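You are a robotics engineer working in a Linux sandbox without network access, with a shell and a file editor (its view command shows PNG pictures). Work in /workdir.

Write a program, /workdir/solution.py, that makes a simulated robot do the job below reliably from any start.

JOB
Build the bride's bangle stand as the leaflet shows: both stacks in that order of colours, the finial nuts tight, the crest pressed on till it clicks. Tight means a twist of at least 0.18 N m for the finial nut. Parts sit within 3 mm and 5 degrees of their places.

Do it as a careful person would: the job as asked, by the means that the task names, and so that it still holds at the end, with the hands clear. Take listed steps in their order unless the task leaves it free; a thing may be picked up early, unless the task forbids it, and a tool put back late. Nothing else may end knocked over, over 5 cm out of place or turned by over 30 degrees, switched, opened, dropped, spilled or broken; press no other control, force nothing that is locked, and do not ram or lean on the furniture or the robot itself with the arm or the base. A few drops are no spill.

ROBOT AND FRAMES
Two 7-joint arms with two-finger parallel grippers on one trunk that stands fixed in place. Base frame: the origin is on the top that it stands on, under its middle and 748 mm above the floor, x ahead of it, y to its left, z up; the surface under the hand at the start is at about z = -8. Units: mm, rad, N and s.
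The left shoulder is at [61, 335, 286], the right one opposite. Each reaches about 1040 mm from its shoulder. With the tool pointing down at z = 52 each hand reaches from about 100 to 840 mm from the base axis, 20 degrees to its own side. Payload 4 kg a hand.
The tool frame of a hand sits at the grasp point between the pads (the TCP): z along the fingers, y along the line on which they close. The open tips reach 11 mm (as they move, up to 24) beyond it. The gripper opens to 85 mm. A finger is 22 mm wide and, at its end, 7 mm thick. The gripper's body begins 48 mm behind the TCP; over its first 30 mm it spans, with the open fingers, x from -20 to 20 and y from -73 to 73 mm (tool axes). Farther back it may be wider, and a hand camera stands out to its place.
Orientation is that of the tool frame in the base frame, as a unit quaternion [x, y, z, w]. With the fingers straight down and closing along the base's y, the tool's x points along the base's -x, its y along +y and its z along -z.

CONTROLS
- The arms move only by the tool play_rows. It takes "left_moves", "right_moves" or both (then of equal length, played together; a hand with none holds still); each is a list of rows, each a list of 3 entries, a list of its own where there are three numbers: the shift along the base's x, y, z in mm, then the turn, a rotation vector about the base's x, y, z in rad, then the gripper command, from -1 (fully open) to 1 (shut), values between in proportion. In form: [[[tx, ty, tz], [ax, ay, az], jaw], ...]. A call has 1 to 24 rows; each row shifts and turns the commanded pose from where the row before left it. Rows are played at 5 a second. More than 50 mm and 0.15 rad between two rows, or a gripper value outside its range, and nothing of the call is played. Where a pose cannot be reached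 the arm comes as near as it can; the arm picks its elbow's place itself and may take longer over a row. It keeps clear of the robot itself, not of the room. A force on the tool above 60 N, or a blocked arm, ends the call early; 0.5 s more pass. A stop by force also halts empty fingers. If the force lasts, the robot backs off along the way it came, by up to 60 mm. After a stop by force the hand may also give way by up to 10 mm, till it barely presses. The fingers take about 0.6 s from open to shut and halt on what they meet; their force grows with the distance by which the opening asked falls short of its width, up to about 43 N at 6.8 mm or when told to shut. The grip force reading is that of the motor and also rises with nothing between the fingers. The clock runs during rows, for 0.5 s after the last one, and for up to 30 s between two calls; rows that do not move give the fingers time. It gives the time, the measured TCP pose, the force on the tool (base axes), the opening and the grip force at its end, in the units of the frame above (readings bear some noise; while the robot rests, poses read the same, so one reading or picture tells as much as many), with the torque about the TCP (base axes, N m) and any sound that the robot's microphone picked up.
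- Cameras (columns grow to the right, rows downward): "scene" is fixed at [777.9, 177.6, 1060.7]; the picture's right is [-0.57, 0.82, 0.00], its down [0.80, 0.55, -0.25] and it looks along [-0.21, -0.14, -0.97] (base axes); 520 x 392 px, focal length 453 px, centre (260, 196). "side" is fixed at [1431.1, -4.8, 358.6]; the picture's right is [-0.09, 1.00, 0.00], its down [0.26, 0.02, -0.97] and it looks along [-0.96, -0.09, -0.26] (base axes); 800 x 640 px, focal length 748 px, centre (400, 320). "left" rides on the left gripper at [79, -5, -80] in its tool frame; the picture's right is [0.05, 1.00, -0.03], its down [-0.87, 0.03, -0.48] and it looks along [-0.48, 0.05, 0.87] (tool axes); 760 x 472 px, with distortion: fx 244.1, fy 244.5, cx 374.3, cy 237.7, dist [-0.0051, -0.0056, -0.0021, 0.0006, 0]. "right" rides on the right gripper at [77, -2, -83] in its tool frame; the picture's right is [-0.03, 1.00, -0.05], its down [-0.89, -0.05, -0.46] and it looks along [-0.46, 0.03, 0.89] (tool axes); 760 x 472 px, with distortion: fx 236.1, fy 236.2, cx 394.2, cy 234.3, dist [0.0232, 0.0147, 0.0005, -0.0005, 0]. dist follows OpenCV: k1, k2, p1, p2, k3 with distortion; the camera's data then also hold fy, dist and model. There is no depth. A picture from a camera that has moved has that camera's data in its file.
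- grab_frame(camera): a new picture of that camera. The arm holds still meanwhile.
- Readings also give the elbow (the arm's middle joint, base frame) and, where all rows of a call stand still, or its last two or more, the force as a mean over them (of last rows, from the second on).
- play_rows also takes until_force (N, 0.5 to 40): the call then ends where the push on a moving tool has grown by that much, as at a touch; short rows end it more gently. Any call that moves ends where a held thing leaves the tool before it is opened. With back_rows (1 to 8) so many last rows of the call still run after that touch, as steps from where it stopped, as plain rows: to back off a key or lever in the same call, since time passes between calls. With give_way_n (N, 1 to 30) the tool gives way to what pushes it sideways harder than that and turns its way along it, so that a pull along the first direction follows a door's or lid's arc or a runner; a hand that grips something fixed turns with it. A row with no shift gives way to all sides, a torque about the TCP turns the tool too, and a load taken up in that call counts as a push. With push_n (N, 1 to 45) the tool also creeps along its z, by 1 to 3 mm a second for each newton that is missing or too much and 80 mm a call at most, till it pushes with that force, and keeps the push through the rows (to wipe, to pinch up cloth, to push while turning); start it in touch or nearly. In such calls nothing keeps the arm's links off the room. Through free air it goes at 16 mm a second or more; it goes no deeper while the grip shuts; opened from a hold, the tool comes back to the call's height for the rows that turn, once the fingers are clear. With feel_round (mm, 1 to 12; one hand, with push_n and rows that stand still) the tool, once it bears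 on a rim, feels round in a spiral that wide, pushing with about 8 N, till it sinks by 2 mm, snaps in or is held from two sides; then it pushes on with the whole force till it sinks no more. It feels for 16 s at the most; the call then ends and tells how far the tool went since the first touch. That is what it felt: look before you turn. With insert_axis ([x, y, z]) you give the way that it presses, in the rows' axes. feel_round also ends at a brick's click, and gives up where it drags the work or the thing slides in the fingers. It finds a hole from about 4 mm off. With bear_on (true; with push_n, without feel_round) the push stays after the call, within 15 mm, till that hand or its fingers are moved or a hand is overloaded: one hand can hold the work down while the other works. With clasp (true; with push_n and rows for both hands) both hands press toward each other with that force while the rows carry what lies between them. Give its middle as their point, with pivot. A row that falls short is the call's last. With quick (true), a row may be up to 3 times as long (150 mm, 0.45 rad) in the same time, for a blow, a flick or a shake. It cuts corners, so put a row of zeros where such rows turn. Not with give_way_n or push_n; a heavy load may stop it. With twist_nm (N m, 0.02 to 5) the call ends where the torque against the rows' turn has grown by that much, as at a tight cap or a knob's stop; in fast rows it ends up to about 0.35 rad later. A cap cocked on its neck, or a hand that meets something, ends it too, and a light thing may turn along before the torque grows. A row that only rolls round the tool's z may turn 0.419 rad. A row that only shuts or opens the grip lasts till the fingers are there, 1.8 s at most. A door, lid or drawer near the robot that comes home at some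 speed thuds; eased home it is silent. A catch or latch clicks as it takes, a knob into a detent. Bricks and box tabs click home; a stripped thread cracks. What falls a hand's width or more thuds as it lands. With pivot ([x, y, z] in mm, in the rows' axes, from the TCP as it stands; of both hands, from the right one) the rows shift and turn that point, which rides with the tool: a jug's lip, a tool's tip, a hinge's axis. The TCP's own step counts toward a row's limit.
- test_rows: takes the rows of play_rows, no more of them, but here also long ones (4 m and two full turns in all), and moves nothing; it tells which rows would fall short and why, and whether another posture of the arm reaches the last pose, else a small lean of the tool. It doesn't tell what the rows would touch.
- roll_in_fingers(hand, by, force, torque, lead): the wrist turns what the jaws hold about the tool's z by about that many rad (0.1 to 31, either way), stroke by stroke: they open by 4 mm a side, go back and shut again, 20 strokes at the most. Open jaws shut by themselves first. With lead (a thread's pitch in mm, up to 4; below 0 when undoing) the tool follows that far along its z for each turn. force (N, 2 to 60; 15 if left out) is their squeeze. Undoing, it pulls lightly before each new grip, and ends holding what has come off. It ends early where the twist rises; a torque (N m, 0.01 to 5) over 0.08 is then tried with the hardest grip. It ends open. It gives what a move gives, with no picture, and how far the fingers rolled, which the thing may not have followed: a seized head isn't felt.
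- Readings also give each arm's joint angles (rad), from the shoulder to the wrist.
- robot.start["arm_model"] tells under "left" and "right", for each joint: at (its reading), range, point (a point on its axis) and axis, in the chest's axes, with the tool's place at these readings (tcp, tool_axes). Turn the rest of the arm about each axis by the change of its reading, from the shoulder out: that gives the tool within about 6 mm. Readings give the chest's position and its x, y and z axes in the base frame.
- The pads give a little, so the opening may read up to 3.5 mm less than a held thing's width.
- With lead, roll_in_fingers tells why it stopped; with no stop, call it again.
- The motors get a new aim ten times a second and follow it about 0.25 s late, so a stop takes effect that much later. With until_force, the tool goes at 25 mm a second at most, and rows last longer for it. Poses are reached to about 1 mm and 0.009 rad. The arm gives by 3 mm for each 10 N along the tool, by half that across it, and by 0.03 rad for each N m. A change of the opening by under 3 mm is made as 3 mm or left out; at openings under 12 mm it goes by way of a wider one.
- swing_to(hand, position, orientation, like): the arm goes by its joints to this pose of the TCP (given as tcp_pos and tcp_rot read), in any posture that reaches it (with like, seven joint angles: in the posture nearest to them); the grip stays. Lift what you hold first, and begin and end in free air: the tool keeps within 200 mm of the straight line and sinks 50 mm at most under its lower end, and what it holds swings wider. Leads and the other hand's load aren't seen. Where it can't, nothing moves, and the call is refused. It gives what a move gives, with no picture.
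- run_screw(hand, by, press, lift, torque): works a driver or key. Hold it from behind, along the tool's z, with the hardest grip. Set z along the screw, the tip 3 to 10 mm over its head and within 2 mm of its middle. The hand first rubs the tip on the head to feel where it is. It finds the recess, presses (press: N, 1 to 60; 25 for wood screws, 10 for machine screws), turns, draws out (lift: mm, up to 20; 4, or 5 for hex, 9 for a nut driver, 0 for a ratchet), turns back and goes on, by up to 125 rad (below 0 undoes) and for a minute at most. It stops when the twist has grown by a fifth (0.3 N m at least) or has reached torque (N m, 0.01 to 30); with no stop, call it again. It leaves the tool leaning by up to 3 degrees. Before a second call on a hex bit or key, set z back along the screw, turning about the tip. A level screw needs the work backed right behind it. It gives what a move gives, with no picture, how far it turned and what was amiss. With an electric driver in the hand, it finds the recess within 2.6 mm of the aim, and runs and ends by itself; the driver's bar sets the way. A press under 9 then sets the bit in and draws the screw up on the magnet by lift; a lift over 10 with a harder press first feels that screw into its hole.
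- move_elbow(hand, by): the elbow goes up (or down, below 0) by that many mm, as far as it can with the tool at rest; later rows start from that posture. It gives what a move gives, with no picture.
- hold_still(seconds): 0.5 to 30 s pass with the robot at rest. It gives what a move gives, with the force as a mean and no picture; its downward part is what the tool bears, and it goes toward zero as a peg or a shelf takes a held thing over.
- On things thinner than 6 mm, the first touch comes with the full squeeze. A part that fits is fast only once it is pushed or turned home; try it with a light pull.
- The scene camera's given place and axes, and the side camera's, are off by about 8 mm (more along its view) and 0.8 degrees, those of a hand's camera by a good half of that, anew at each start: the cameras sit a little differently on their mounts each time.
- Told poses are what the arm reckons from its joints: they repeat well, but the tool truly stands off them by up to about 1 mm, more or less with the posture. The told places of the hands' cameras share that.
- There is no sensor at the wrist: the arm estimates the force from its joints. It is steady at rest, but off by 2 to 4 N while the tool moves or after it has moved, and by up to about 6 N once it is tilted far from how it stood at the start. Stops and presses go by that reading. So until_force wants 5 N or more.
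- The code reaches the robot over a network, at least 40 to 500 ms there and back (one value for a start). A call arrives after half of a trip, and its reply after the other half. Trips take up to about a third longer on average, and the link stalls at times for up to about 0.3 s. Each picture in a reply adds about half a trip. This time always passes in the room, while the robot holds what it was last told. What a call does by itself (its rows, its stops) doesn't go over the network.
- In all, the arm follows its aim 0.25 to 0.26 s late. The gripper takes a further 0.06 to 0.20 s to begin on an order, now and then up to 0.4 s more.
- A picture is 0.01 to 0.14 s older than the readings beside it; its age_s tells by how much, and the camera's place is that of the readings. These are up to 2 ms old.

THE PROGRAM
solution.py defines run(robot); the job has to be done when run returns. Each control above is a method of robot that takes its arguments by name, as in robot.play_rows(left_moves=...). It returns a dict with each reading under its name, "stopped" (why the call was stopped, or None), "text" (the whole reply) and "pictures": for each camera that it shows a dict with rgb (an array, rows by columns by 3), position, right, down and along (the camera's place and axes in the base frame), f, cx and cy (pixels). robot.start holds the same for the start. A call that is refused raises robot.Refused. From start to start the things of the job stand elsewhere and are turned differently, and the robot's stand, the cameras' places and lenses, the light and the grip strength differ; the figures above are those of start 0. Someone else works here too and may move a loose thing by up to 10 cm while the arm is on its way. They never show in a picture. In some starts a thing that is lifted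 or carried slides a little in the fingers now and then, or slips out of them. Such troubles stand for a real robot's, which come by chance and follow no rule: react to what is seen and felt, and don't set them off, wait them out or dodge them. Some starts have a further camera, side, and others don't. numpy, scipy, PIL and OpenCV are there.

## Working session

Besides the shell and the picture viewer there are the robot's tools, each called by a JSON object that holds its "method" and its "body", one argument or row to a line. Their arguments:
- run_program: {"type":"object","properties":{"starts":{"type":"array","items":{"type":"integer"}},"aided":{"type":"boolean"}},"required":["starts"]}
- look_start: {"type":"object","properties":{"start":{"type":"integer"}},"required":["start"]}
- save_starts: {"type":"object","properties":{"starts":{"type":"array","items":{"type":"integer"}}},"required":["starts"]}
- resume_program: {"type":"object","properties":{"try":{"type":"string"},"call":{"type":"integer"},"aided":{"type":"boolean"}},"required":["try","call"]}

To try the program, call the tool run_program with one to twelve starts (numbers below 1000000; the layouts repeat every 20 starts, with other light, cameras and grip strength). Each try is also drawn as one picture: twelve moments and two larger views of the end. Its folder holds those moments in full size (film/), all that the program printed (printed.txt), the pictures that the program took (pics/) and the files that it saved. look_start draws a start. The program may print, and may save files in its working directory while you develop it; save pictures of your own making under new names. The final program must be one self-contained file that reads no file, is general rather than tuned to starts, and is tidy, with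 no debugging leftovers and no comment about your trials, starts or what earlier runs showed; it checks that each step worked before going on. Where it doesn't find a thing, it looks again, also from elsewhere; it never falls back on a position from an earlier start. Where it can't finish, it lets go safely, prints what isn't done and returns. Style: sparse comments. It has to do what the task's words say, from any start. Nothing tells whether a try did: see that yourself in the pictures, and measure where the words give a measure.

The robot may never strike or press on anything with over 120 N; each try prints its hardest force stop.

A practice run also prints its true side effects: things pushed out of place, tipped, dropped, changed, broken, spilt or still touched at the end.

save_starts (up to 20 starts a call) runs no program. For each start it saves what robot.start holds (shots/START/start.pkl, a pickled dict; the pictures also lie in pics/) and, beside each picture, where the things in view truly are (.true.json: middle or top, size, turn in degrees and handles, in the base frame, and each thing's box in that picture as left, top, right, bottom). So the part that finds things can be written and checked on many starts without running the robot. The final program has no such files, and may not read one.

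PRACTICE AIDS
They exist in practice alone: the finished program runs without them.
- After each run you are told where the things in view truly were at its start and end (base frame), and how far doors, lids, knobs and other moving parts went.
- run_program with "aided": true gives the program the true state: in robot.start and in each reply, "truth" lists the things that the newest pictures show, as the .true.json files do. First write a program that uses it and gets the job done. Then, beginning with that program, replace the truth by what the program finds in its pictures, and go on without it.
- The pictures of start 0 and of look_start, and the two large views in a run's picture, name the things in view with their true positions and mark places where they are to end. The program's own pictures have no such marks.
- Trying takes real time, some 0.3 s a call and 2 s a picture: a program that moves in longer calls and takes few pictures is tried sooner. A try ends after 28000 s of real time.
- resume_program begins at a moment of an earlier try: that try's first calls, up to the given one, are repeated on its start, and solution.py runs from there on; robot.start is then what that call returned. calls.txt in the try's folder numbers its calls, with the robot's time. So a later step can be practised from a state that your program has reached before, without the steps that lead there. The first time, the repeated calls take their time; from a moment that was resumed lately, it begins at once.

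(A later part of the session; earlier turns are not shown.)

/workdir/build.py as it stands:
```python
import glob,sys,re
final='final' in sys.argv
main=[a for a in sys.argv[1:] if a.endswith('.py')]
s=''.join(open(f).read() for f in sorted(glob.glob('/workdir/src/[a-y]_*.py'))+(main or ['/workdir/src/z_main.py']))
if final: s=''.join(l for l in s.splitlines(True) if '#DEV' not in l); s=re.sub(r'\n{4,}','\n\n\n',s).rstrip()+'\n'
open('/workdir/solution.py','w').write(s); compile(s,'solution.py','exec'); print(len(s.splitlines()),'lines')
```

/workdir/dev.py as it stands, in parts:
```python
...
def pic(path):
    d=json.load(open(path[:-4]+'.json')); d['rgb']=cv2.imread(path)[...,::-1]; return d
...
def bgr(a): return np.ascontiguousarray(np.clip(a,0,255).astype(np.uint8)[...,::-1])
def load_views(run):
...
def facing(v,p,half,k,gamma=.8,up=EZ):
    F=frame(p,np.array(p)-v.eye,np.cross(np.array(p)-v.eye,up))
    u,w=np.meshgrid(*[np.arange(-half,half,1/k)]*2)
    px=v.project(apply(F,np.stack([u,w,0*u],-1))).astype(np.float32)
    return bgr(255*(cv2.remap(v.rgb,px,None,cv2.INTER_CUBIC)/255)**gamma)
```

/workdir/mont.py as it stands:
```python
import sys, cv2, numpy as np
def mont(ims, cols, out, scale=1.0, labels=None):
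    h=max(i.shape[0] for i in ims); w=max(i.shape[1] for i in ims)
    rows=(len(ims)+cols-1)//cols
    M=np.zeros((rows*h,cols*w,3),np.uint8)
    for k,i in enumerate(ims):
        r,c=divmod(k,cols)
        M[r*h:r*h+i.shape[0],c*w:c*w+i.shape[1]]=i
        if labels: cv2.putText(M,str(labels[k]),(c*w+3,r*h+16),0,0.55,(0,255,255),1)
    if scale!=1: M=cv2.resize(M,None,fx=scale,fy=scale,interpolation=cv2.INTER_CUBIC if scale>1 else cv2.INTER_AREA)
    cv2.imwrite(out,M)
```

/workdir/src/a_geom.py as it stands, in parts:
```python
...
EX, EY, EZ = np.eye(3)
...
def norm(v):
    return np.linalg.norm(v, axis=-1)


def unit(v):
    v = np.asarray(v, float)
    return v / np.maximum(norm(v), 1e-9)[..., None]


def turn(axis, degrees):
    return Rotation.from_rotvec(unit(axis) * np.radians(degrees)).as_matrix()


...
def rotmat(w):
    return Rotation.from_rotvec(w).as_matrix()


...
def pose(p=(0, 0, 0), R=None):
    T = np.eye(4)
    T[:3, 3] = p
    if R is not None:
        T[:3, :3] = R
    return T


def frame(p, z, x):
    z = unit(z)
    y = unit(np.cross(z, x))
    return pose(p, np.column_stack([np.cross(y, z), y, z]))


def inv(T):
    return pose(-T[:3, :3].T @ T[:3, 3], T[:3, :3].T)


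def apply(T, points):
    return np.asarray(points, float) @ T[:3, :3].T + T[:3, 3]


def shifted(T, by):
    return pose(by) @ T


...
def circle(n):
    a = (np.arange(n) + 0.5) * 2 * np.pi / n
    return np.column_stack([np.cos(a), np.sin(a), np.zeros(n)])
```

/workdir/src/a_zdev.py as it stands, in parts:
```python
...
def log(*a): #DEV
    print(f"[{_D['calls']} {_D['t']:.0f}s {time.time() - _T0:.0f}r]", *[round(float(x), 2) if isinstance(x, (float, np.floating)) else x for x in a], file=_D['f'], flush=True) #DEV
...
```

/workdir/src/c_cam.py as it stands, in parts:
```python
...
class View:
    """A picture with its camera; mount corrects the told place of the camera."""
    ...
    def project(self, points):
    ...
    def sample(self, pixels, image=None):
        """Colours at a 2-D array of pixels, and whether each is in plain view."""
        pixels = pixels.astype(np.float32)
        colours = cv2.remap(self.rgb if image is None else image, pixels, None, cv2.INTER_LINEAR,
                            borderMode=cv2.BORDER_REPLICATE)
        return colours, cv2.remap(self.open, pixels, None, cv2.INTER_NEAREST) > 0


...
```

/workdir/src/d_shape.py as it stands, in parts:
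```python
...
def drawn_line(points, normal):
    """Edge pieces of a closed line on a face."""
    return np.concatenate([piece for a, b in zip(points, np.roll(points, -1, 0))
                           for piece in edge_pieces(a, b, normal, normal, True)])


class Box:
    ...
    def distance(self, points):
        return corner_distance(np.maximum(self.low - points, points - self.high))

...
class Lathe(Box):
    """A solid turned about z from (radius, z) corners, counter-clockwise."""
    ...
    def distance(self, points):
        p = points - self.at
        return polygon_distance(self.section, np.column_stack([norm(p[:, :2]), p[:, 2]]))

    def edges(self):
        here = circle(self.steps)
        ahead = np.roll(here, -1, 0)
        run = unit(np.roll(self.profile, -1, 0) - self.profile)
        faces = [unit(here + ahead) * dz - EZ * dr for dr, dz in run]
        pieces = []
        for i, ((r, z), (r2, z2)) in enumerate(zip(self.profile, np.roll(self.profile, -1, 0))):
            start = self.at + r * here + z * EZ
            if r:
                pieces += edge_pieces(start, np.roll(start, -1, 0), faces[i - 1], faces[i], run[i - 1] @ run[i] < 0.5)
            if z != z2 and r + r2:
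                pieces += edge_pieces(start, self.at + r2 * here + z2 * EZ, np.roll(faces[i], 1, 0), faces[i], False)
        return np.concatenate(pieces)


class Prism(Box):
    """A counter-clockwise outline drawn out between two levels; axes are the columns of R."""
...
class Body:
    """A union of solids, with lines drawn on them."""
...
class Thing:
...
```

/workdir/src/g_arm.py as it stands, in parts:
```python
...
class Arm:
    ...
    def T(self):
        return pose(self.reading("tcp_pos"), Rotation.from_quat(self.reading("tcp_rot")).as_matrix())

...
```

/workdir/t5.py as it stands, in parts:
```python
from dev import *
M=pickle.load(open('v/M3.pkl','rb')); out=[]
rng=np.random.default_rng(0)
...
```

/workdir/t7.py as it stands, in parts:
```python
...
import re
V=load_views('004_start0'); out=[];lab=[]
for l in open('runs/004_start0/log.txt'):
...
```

View /workdir/v/a.png

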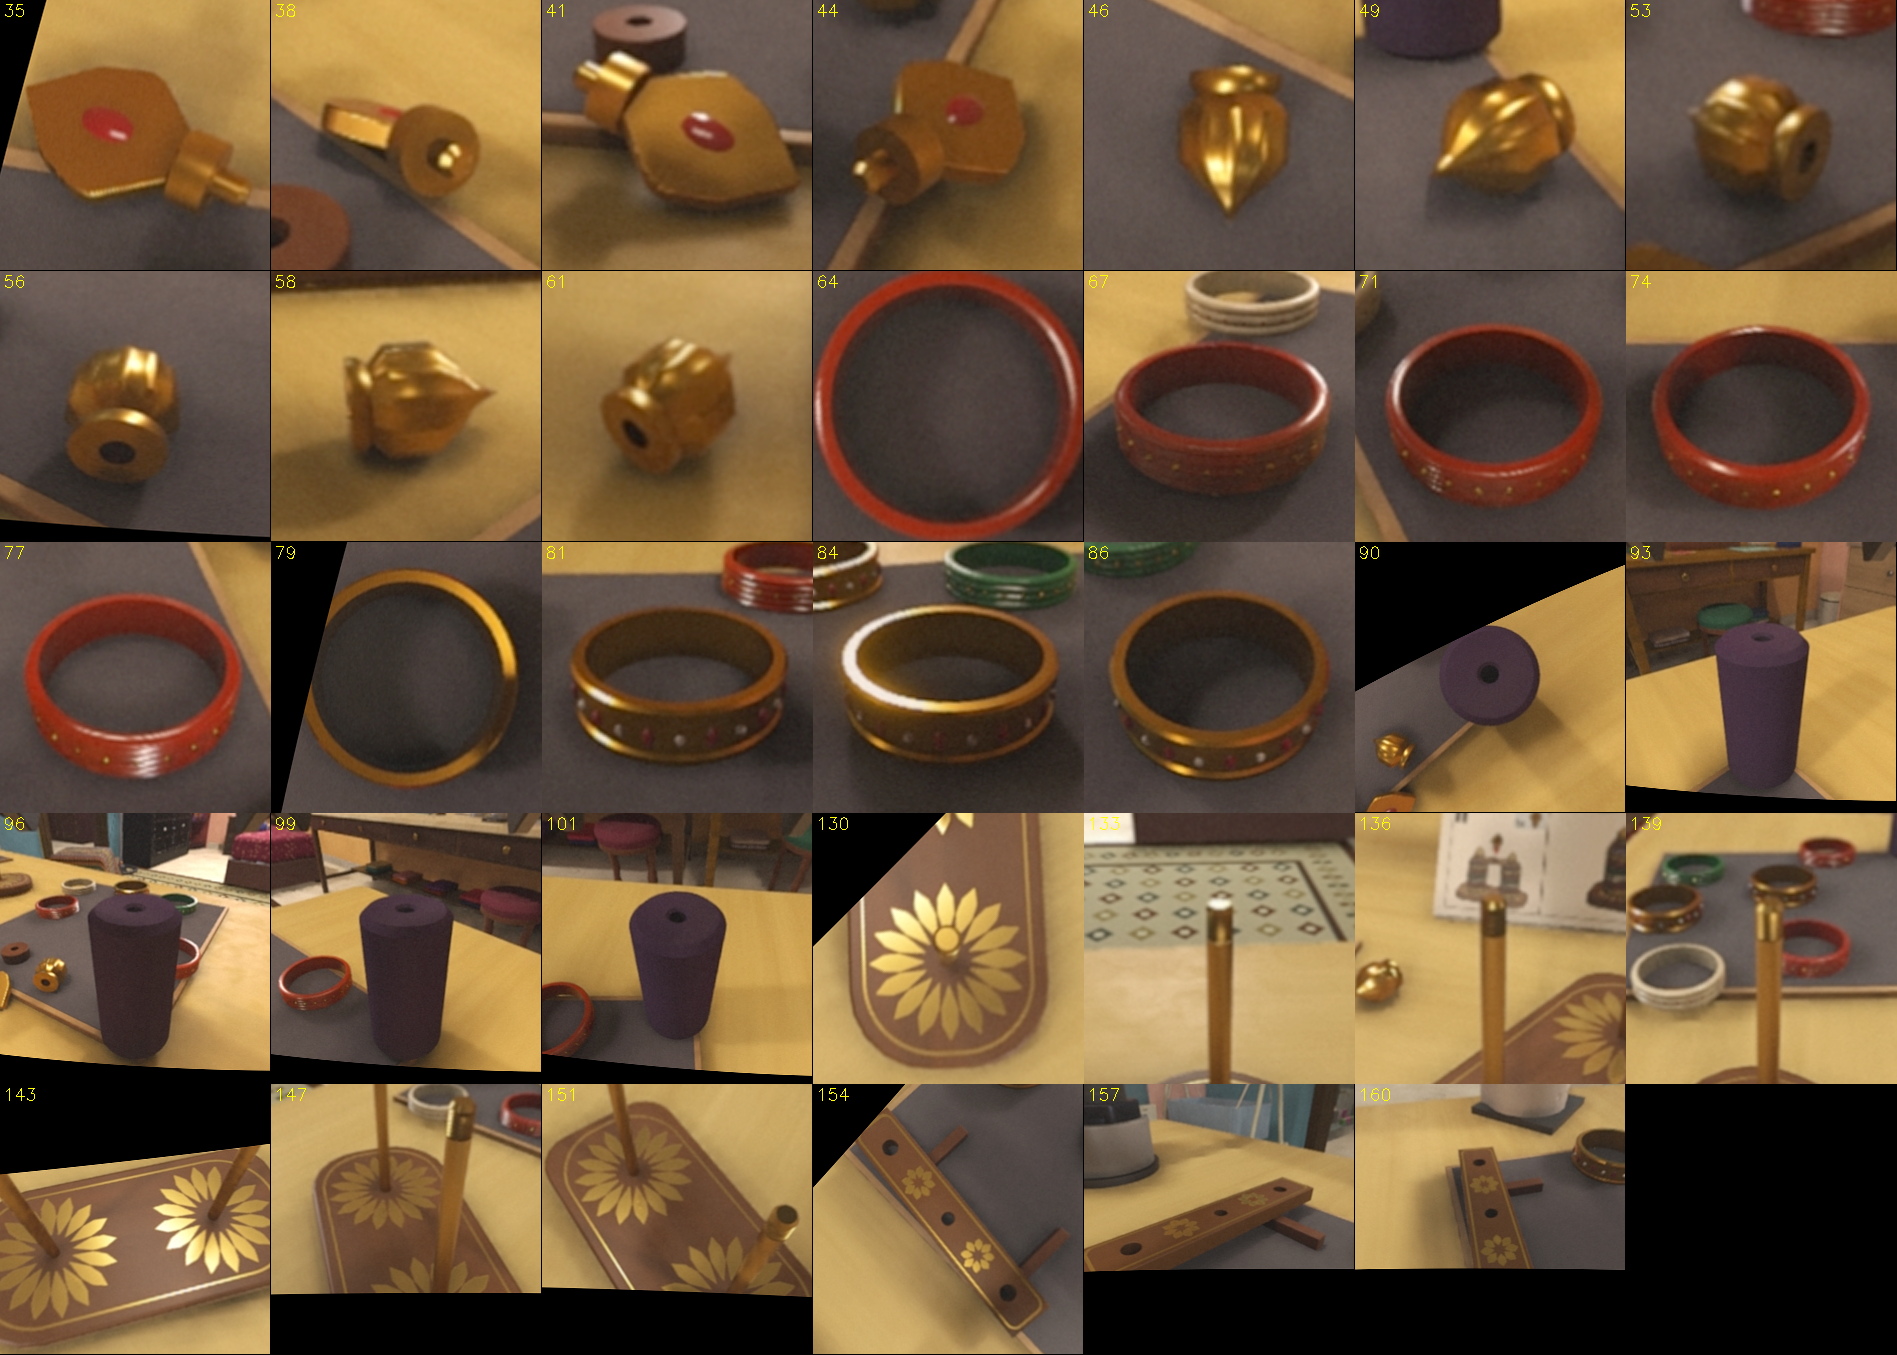

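```bash
cd /workdir; cat > src/e_fit.py <<'E'
# ---------------------------------------------------------------- fitting shapes to pictures

def gradients(view):
    """Per pixel, the structure tensor (xx, xy, yy) of the log colours, in units of the grain."""
    if not hasattr(view, "tensor"):
        image = cv2.GaussianBlur(np.log(view.rgb.astype(np.float32) + 25), (0, 0), 0.6)
        gx, gy = cv2.Scharr(image, -1, 1, 0, scale=1 / 32), cv2.Scharr(image, -1, 0, 1, scale=1 / 32)
        tensor = np.stack([(gx * gx).sum(2), (gx * gy).sum(2), (gy * gy).sum(2)], -1)
        grain = np.sqrt(np.median((tensor[..., 0] + tensor[..., 2])[view.open > 0]))
        view.tensor = tensor / np.float32(0.02 + 1.2 * grain) ** 2
    return view.tensor


def edge_strength(view, pixels, normals):
    """Contrast across the normals, the share of the gradient that lies along them, and what is in view."""
    t, seen = view.sample(pixels, gradients(view))
    nx, ny = normals[..., 0], normals[..., 1]
    across = np.maximum(t[..., 0] * nx * nx + 2 * t[..., 1] * nx * ny + t[..., 2] * ny * ny, 0)
    return np.sqrt(across), across / (t[..., 0] + t[..., 2] + 1e-6), seen


def edge_evidence(strength, share):
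    return strength ** 2 / (strength ** 2 + 1) * share ** 3


def hidden(points, eye, thing, skip=0.5):
    """Which points the thing hides from the eye."""
    local, eye = apply(inv(thing.T), points), apply(inv(thing.T), eye)
    rays = unit(eye - local) + 1e-9
    covered = np.zeros(len(points), bool)
    for solid in thing.body.solids:
        a, b = (solid.low - local) / rays, (solid.high - local) / rays
        enter = np.maximum(np.minimum(a, b).max(1), skip)
        leave = np.minimum(np.maximum(a, b).min(1), norm(eye - local))
        through = np.flatnonzero((enter < leave) & ~covered)
        t = enter[through]
        while len(through):
            d = solid.distance(local[through] + t[:, None] * rays[through])
            covered[through[d < -0.25]] = True
            t = t + np.maximum(d, 1.0 + 0.04 * (t - enter[through]))
            going = (d >= -0.25) & (t < leave[through])
            through, t = through[going], t[going]
    return covered


def outline(thing, view, others=(), most=220):
    """The thing's edges as the view shows them: points and runs in the thing's frame, lengths in pixels."""
    edges = thing.body.edges
    sight = unit(apply(inv(thing.T), view.eye) - edges[:, :3])
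    a, b = np.sum(edges[:, 6:9] * sight, 1), np.sum(edges[:, 9:12] * sight, 1)
    edges = edges[((a > 0) != (b > 0)) | ((np.minimum(a, b) > 0.12) & (edges[:, 12] > 0))]
    edges = edges[np.unique(np.linspace(0, len(edges) - 1, most).astype(int))]
    points = apply(thing.T, edges[:, :3])
    length = norm(view.project(points + edges[:, 3:6] @ thing.T[:3, :3].T) - view.project(points))
    shown = ~hidden(points, view.eye, thing) & (length > 0.2)
    whole = length[shown].sum()
    shown &= view.sample(view.project(points)[None])[1][0]
    for other in others:
        if shown.any():
            shown[shown] = ~hidden(points[shown], view.eye, other, 3.0)
    return edges[shown, :3], unit(edges[shown, 3:6]), length[shown] / max(whole, 1e-6)


def on_picture(view, T, points, runs):
    pixels = view.project(apply(T, points))
    along = unit(view.project(apply(T, points + 0.1 * runs)) - pixels)
    return pixels, along[:, ::-1] * [1, -1]


def in_the_way(thing, views, others):
    """Those of the others that may hide some of the thing."""
    box = thing.body.bounds
    middle, reach = apply(thing.T, (box.low + box.high) / 2), norm(box.high - box.low) / 2 + 10
    sights = np.concatenate([np.linspace(middle, view.eye, 12) for view in views])
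    return [o for o in others if o is not thing and o.kind not in ("table", "tray") and o.distance(sights, 0).min() < reach]


def match(thing, views, shifts=np.zeros((1, 3)), others=(), most=90):
    """How well the pictures show the thing's outline (0 to 1) at each shift of its place."""
    total, weight = np.zeros(len(shifts)), 0.25
    for view in views:
        points, runs, lengths = outline(thing, view, others, most)
        if len(points):
            pixels, normals = on_picture(view, thing.T, points, runs)
            moves = view.project(thing.p + shifts) - view.project(thing.p)
            strength, share, seen = edge_strength(view, pixels + moves[:, None], normals)
            total += np.where(seen, edge_evidence(strength, share), 0.2) @ lengths
            weight += lengths.sum()
    return total / weight


FREE = np.eye(6)
ROUND = FREE[:5]
LEVEL = FREE[[0, 1, 2, 5]]
SHIFT = FREE[:3]


def nudged(T, x):
    return T @ pose(x[:3], rotmat(x[3:] / 25))


def find_edges(view, pixels, normals, reach):
    """Offset of the likeliest edge along each normal, and how sure it is."""
    steps = np.arange(-reach - 0.5, reach + 0.6, 0.5)
    strength, share, seen = edge_strength(view, pixels[:, None] + steps[:, None] * normals[:, None], normals[:, None])
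    strength = ndimage.gaussian_filter1d(strength, 1.0, axis=1, mode="nearest")
    before, here, after = strength[:, :-2], strength[:, 1:-1], strength[:, 2:]
    evidence = (edge_evidence(strength, share) * seen)[:, 1:-1] * (here > before) * (here >= after)
    best = np.arange(len(pixels)), np.argmax(evidence * here ** 0.15 * np.exp(-0.8 * (steps[1:-1] / reach) ** 2), 1)
    fine = 0.25 * (after - before)[best] / np.maximum((2 * here - before - after)[best], 1e-6)
    return steps[1:-1][best[1]] + np.clip(fine, -0.25, 0.25), evidence[best]


def fit(thing, views, freedom=FREE, others=(), reaches=(4, 3, 2, 1.5, 1.5), stiffness=0.02):
    """Moves the thing (freedom: rows of shifts and turns in its own axes) till its edges lie on the pictures'."""
    others = in_the_way(thing, views, others)
    moved = np.zeros(len(freedom))
    spring = np.diag(np.broadcast_to(stiffness, len(freedom)))
    for reach in reaches:
        slopes, offsets, weights = [], [], []
        for view in views:
            points, runs, lengths = outline(thing, view, others)
            if len(points) < 4:
                continue
            pixels, normals = on_picture(view, thing.T, points, runs)
            offset, evidence = find_edges(view, pixels, normals, reach)
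            slopes.append(np.transpose([np.sum((view.project(apply(nudged(thing.T, 0.1 * x), points)) - pixels)
                                               * normals, 1) * 10 for x in freedom]))
            offsets.append(offset)
            weights.append(30 * evidence * lengths)
        if not slopes:
            break
        J, offset, weight = map(np.concatenate, (slopes, offsets, weights))
        x = np.zeros(len(freedom))
        for spread in np.geomspace(0.8 * reach, 0.3 * reach, 6):
            w = weight / (1 + ((offset - J @ x) / spread) ** 2) ** 1.5
            x = np.linalg.solve((J.T * w) @ J + spring, (J.T * w) @ offset - spring @ moved)
        moved += x
        thing.T = nudged(thing.T, x @ freedom)
    thing.quality = match(thing, views, others=others, most=220)[0]
    return thing


E
cat >> dev.py <<'E'
def ortho(v,F,ur,vr,k,step=10,gamma=.7):
    u,w=np.meshgrid(np.arange(*ur,1/k),np.arange(vr[1],vr[0],-1/k))
    im=cv2.remap(v.rgb,v.project(apply(F,np.stack([u,w,0*u],-1))).astype(np.float32),None,cv2.INTER_CUBIC); im=bgr(255*(im/255)**gamma)
    if step:
      for a in range(-500,500,step):
        for b in range(-500,500,step): cv2.circle(im,(int((a-ur[0])*k),int((vr[1]-b)*k)),1,(0,0,255) if a*b==0 else (0,255,0),-1)
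    return im
def overlay(v,things,p=None,half=40,size=300,others=(),gamma=.75):
    if p is None: b=things[0].body.bounds; p=apply(things[0].T,(b.low+b.high)/2)
    k=size/2/half; im=facing(v,p,half,k,gamma)[:size,:size].copy(); F=frame(p,np.array(p)-v.eye,np.cross(np.array(p)-v.eye,EZ))
    for t in things:
        P=apply(inv(F),apply(t.T,outline(t,v,others,400)[0])); d=norm(np.array(p)-v.eye)
        for q in (P[:,:2]*d/(d+P[:,2:])+half)*k: cv2.circle(im,tuple(np.round(q*8).astype(int).tolist()),5,(255,255,0),-1,cv2.LINE_AA,3)
    return im
E
cat > t8.py <<'E'
from dev import *
V=load_views('004_start0')
M=pickle.load(open('v/M3.pkl','rb'))
a=ortho(V[154],pose((139,132,18),turn(EZ,132)),(-80,80),(-20,20),5)
v=View(pic('runs/002_start0/pics/017_left.png'),V[154].rec['mount'])
b=ortho(v,pose((459,-46,8),turn(EZ,20)),(-110,110),(-60,60),3.6)
v=View(pic('runs/002_start0/pics/026_left.png'),V[154].rec['mount'])
c=facing(v,(204,-20,16),65,3,.5)
v=View(pic('runs/002_start0/pics/021_left.png'),V[154].rec['mount'])
d=facing(v,(204,-20,16),65,3,.5)
e=ortho(V[35],pose((588,-317,3),turn(EZ,0)),(-35,35),(-35,35),8,5)
f=facing(V[58],(512,-181,4),22,9,.7); g=facing(V[93],(709,-377,50),60,3.3,.5)
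im=np.zeros((1030,1760,3),np.uint8)
def put(x,r,c): im[r:r+x.shape[0],c:c+x.shape[1]]=x
put(a,0,0);put(b,200,0);put(c,635,0);put(d,635,400);put(e,0,800);put(f,600,800);put(g,600,1250);put(facing(V[46],(646,-317,12),22,9,.7),0,1362)
cv2.imwrite('v/a.png',im)
E
python3 t8.py
```

```text
(no output)
```

View /workdir/v/a.png

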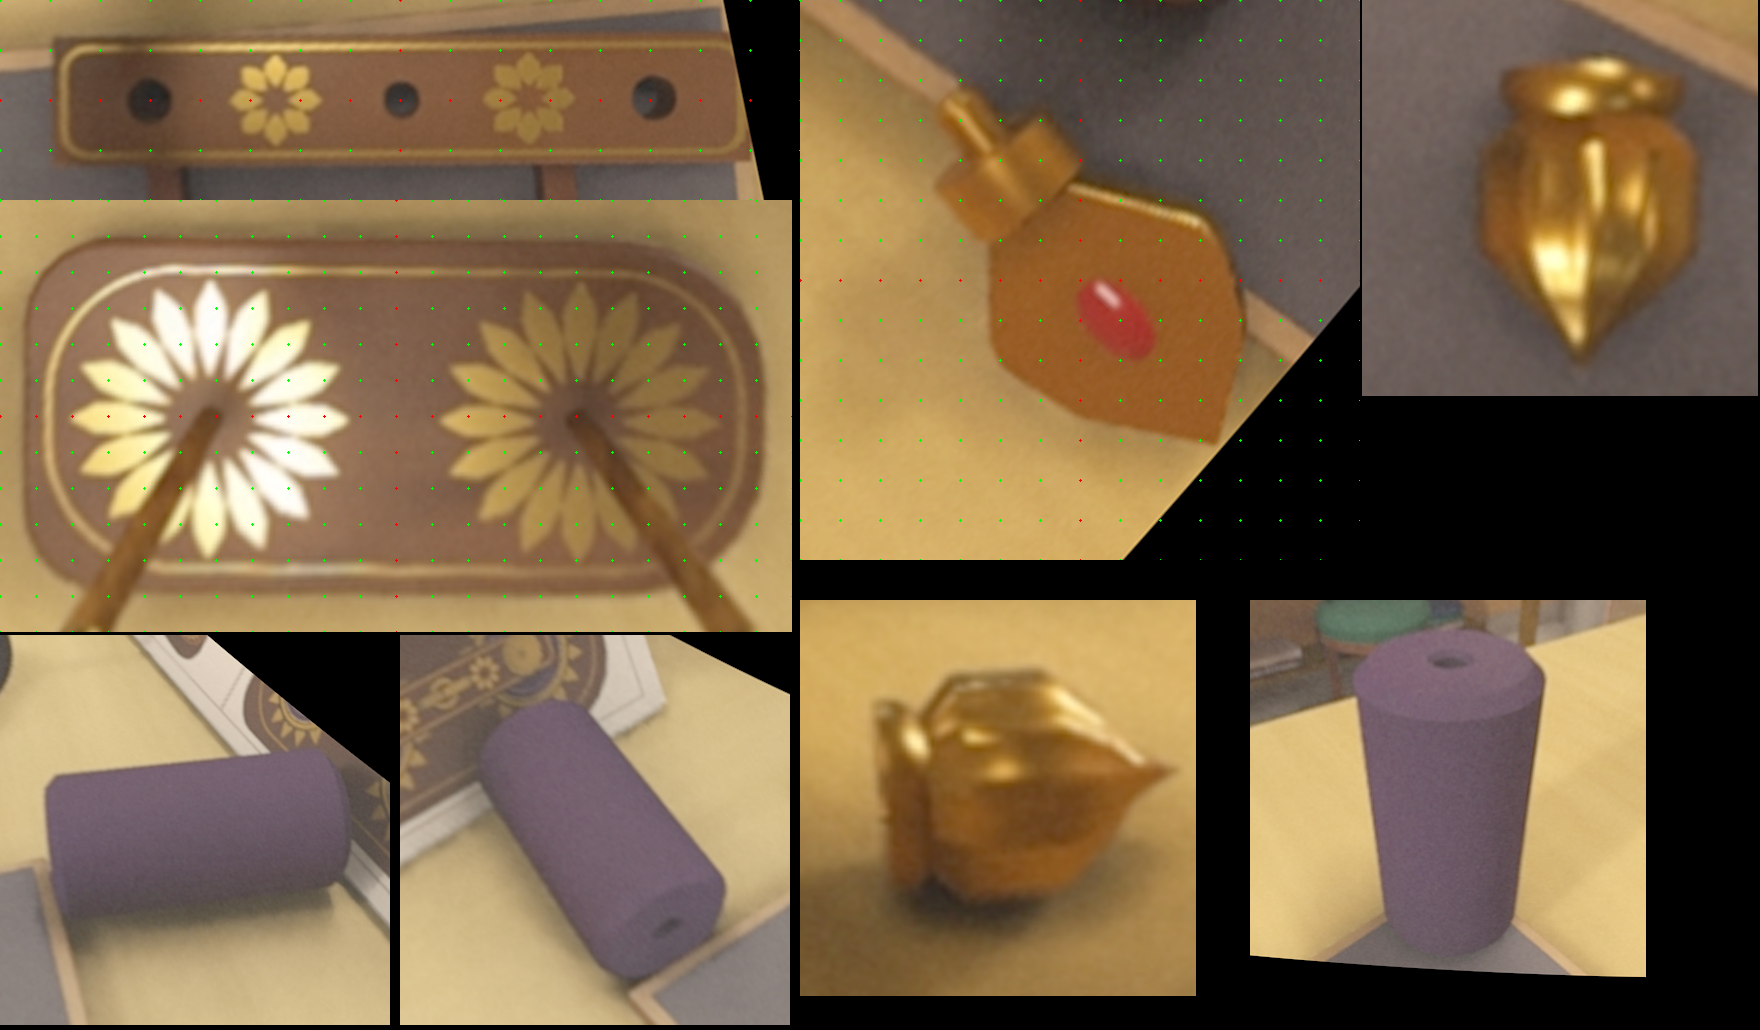

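```bash
cd /workdir
cat > t9.py <<'E'
from dev import *
V=load_views('004_start0')
def rounded(hx,hy,r,n=6):
    a=np.linspace(0,np.pi/2,n+1); q=np.column_stack([hx-r+r*np.cos(a),hy-r+r*np.sin(a)])
    return np.vstack([q,q[::-1]*[-1,1],-q,q[::-1]*[1,-1]])
def ring(p): 
    ri,ro,h,c=p; return Body(Lathe([(ri,-h),(ro-c,-h),(ro,-h+c),(ro,h-c),(ro-c,h),(ri,h)]))
def roll(p):
    ri,ro,h,a,b,c,d=p; return Body(Lathe([(ri,-h),(ro-c,-h),(ro,-h+d),(ro,h-b),(ro-a,h),(ri,h)]))
def nut(p):
    rb,rf,zf,rn,zn,r1,z1,r2,z2,zt=p; return Body(Lathe([(0,10),(rb,10),(rb,0),(rf,0),(rf,zf),(rn,zn),(r1,z1),(r2,z2),(0,zt)],steps=24))
def crest(p):
    rp,lp,rc,hc,w0,w1,z1,w2,z2,zt,t=p
    half=[(w0,hc),(w1,z1),(w2,z2)]; o=half+[(0,zt)]+[(-x,z) for x,z in half[::-1]]
    return Body(Lathe([(0,-lp),(rp-1,-lp),(rp,1-lp),(rp,0),(rc,0),(rc,hc),(0,hc)],steps=20),Prism(o,-t,t,turn(EX,90)))
def bar(p):
    hx,hy,hz,d,r1,r2=p
    return Body(Prism([(-hx,-hy),(hx,-hy),(hx,hy),(-hx,hy)],-hz,hz),lines=[drawn_line(circle(16)*r+[x,0,hz],EZ) for x,r in ((-d,r1),(0,r2),(d,r1))])
def base(p):
    hx,hy,r,h,d,rp,H,a,b,c,w=p
    return Body(Prism(rounded(hx,hy,r),1,h-1),*[Lathe([(0,h),(rp,h),(rp,H-1),(rp-1,H),(0,H)],(x,0,0),16) for x in (-d,d)],
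      lines=[drawn_line(np.array([(a,0,0),(b,-w,0),(c,0,0),(b,w,0)])@turn(EZ,22.5*i)+[x,0,h],EZ) for x in (-d,d) for i in range(16)])
def score(t,vs):
    s=w=0
    for v in vs:
        P,R,L=outline(t,v,most=600); px,n=on_picture(v,t.T,P,R); a,b,_=edge_strength(v,px[None],n[None]); s+=np.log1p(a[0])@L; w+=L.sum()
    return s/w
jobs=dict(red=(ring,[25,28.7,7,1],pose((624,-155,7)),[64,67,71,74,77]),kada=(ring,[25,28.7,8.5,1],pose((713,-207,8)),[79,81,84,86]),
 roll=(roll,[5,23.5,47,5,5,5,5],pose((709,-377,47)),[90,93,96,99,101]),
 nut=(nut,[4,10.2,3,8,5.5,12,8.5,12,19,34.5],None,[46,49,53]),nut2=(nut,[4,10.2,3,8,5.5,12,8.5,12,19,34.5],None,[56,58,61]),
 crest=(crest,[2.8,9,7.7,9,5.5,16,23,12,35,48,2.5],frame((576.5,-301,5),(.59,-.81,-.18),(.81,.59,0)),[35,38,41,44]),
 bar=(bar,[70.5,13.2,4.7,51,4.5,3.6],pose((139,132,14),turn(EZ,132)),[154,157,160]),
 base=(base,[103.5,49.5,40,16,51,3.75,133,10,28.5,38.5,4.4],pose((459,-46,-8),turn(EZ,20)),[130,133,136,139,143,147,151]))
out=[]
for name,(mk,p,T,ids) in jobs.items():
    vs=[V[i] for i in ids]; p=np.array(p,float); t=Thing(name,mk(p),T)
    if T is None:
        c=np.array((646,-317,12) if name=='nut' else (512,-181,4)); sh=np.array(list(itertools.product(range(-4,5),range(-4,5),(-1,0,1))),float); best=0
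        for a in circle(36):
            t.T=frame(c-14*a,a,EZ); m=match(t,vs,sh)
            if m.max()>best: best=m.max(); T=shifted(t.T,sh[m.argmax()])
        t.T=T
    t0=time.time(); fit(t,vs); dt=time.time()-t0
    for step in (.6,.6,.3,.3,.15):
        best=score(t,vs)
        for i in range(len(p)):
            for sg in (1,-1):
                for _ in range(4):
                    q=p.copy(); q[i]+=sg*step; s=score(Thing(name,mk(q),t.T),vs)
                    if s<=best: break
                    best=s;p=q
        t.body=mk(p); fit(t,vs,reaches=(2,1.5,1.5))
    print(name,p,t.p,t.axis,round(t.quality,2),round(dt,2),flush=True)
    out+=[overlay(v,[t],half={'roll':60,'bar':75,'base':110}.get(name,35),size=300) for v in (vs[:3] if name!='base' else vs[1::2])]
mont(out,6,'v/a.png')
E
time python3 t9.py
```

```text
red [25.3  28.7   6.85  0.4 ] [ 624.22 -155.67    7.4 ] [0. 0. 1.] 0.77 0.22
kada [25.   28.7   8.35  1.3 ] [ 712.62 -207.1     9.18] [-0.01  0.    1.  ] 0.75 0.16
roll [ 3.8  23.8  47.45  5.15  4.7   5.    3.2 ] [ 708.57 -376.78   47.59] [-0.  0.  1.] 0.77 0.22
nut [ 3.4  10.05  3.3   8.45  4.9  12.6   9.7  12.15 19.3  30.75] [ 640.46 -329.76   13.05] [ 0.18  0.98 -0.02] 0.63 0.03
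nut2 [ 3.7  10.65  2.25  8.6   4.75 12.3   8.35 12.15 18.4  31.95] [ 499.95 -185.      4.9 ] [0.93 0.36 0.02] 0.58 0.03
crest [ 4.    9.    5.6   9.    5.2  16.   23.6  12.3  35.3  48.    2.35] [ 577.29 -299.36    5.02] [ 0.59 -0.8  -0.13] 0.38 0.16
bar [69.45 13.2   4.7  50.4   4.5   3.6 ] [138.76 132.2   13.33] [-0.02 -0.02  1.  ] 0.74 0.11
base [102.    48.45  39.1   15.7   50.55   3.6  128.65  10.75  27.45  39.25   5.6 ] [458.7  -45.79  -4.11] [ 0. -0.  1.] 0.64 0.33
real	0m14.253s
user	0m13.735s
sys	0m0.420s
```

View /workdir/v/a.png

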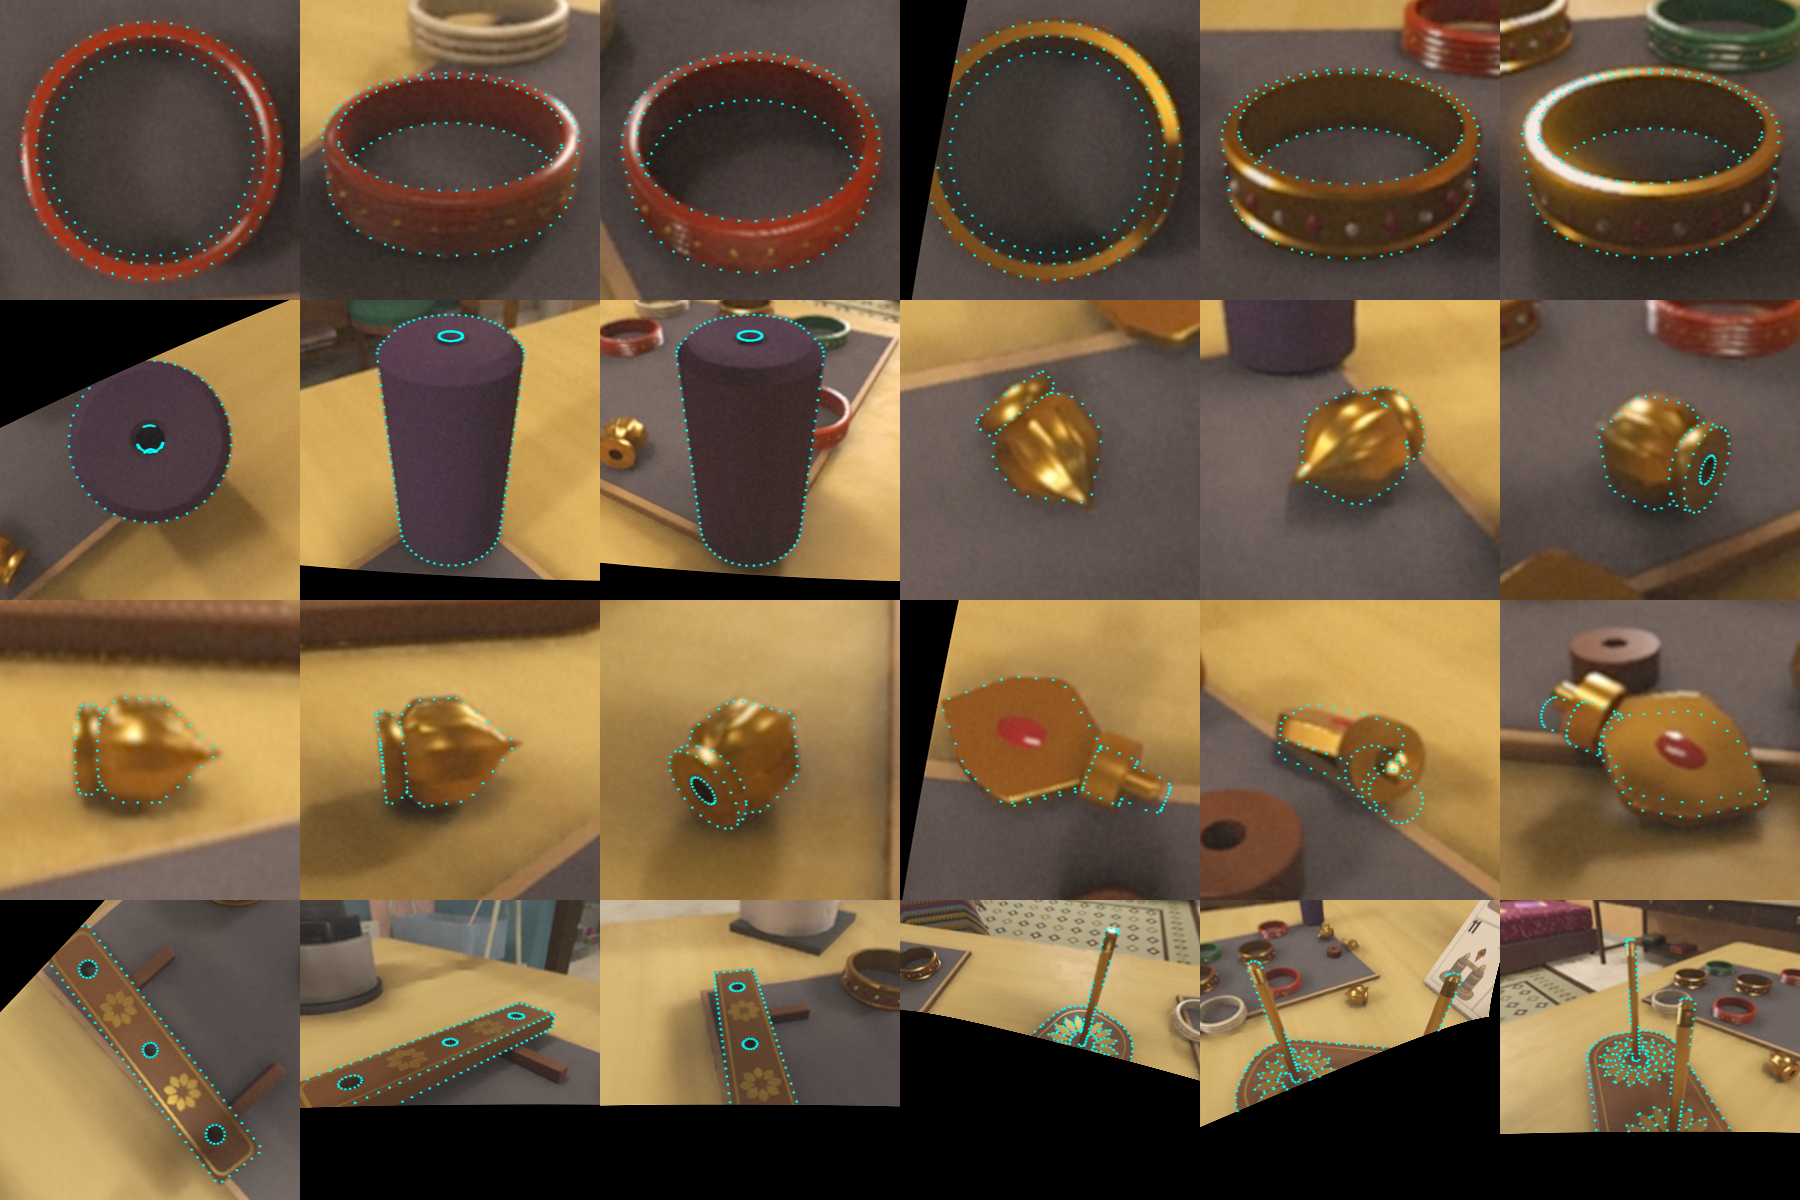

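```bash
cd /workdir; python3 - <<'E'
p='/workdir/src/e_fit.py'; s=open(p).read()
old=s[s.index("    edges = edges[np.unique(np.linspace"):s.index("    whole = length")]
new='''    points = apply(thing.T, edges[:, :3])
    run = np.cumsum(norm(np.cross(edges[:, 3:6], sight[drawn])) / norm(points - view.eye))
    chosen = np.unique(np.searchsorted(run, (np.arange(most) + 0.5) * run[-1] / most))
    length = np.maximum(np.diff(run, prepend=0)[chosen], run[-1] / most)
    edges, points = edges[chosen], points[chosen]
    shown = ~hidden(points, view.eye, thing)
'''
s=s.replace(old,new).replace("    edges = edges[((a > 0) != (b > 0)) | ((np.minimum(a, b) > 0.12) & (edges[:, 12] > 0))]\n","    drawn = ((a > 0) != (b > 0)) | ((np.minimum(a, b) > 0.12) & (edges[:, 12] > 0))\n    edges = edges[drawn]\n")
s=s.replace("points and runs in the thing's frame, lengths in pixels","points and runs in the thing's frame, shares of the whole")
open(p,'w').write(s)
p='/workdir/src/d_shape.py'; s=open(p).read()
s=s.replace("            if z != z2 and r + r2:","            if z2 > z:")
open(p,'w').write(s)
s=open('t9.py').read()
s=s.replace("    vs=[V[i] for i in ids];","    if name not in ('crest','roll','bar'): continue\n    vs=[V[i] for i in ids];")
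s=s.replace("    t0=time.time(); fit","""    if name=='crest':
        sh=np.array(list(itertools.product(range(-4,5),range(-4,5),range(-2,7))),float); best=0; T0=T
        for w in itertools.product((-10,-5,0,5,10),(-5,0,5),(-20,-10,0,10,20)):
            t.T=T0@pose(R=rotmat(np.radians(w))); m=match(t,vs,sh)
            if m.max()>best: best=m.max(); T=shifted(t.T,sh[m.argmax()])
        t.T=T
    t0=time.time(); fit""").replace("vs[:3] if name!='base' else vs[1::2]","vs if name=='crest' else vs[:1]")
open('t9.py','w').write(s)
E
python3 t9.py
python3 -c "
from dev import *
V=load_views('004_start0')
a=ortho(V[64],pose((680,-200,0),turn(EZ,0)),(-200,200),(-200,200),1.5,50)
b=ortho(V[25],pose((680,-200,0),turn(EZ,0)),(-200,200),(-200,200),1.5,50)
c=ortho(V[6],pose((260,200,0),turn(EZ,0)),(-200,200),(-200,200),1.5,50)
cv2.imwrite('v/a.png',np.vstack([cv2.imread('v/a.png'),np.hstack([a,b,c])[:,:1800]]))"
```

```text
roll [ 0.05 23.65 47.45  5.    4.25  5.    3.05] [ 708.55 -376.86   47.5 ] [-0.  0.  1.] 0.8 0.23
crest [ 2.95  7.2   8.45  8.4   6.7  17.2  22.25 12.15 36.35 47.4   2.5 ] [ 577.31 -300.93    9.92] [ 0.6  -0.75 -0.27] 0.61 0.05
bar [69.45 13.2   4.7  50.4   4.5   3.6 ] [138.78 132.21  13.35] [-0.02 -0.02  1.  ] 0.74 0.1
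```

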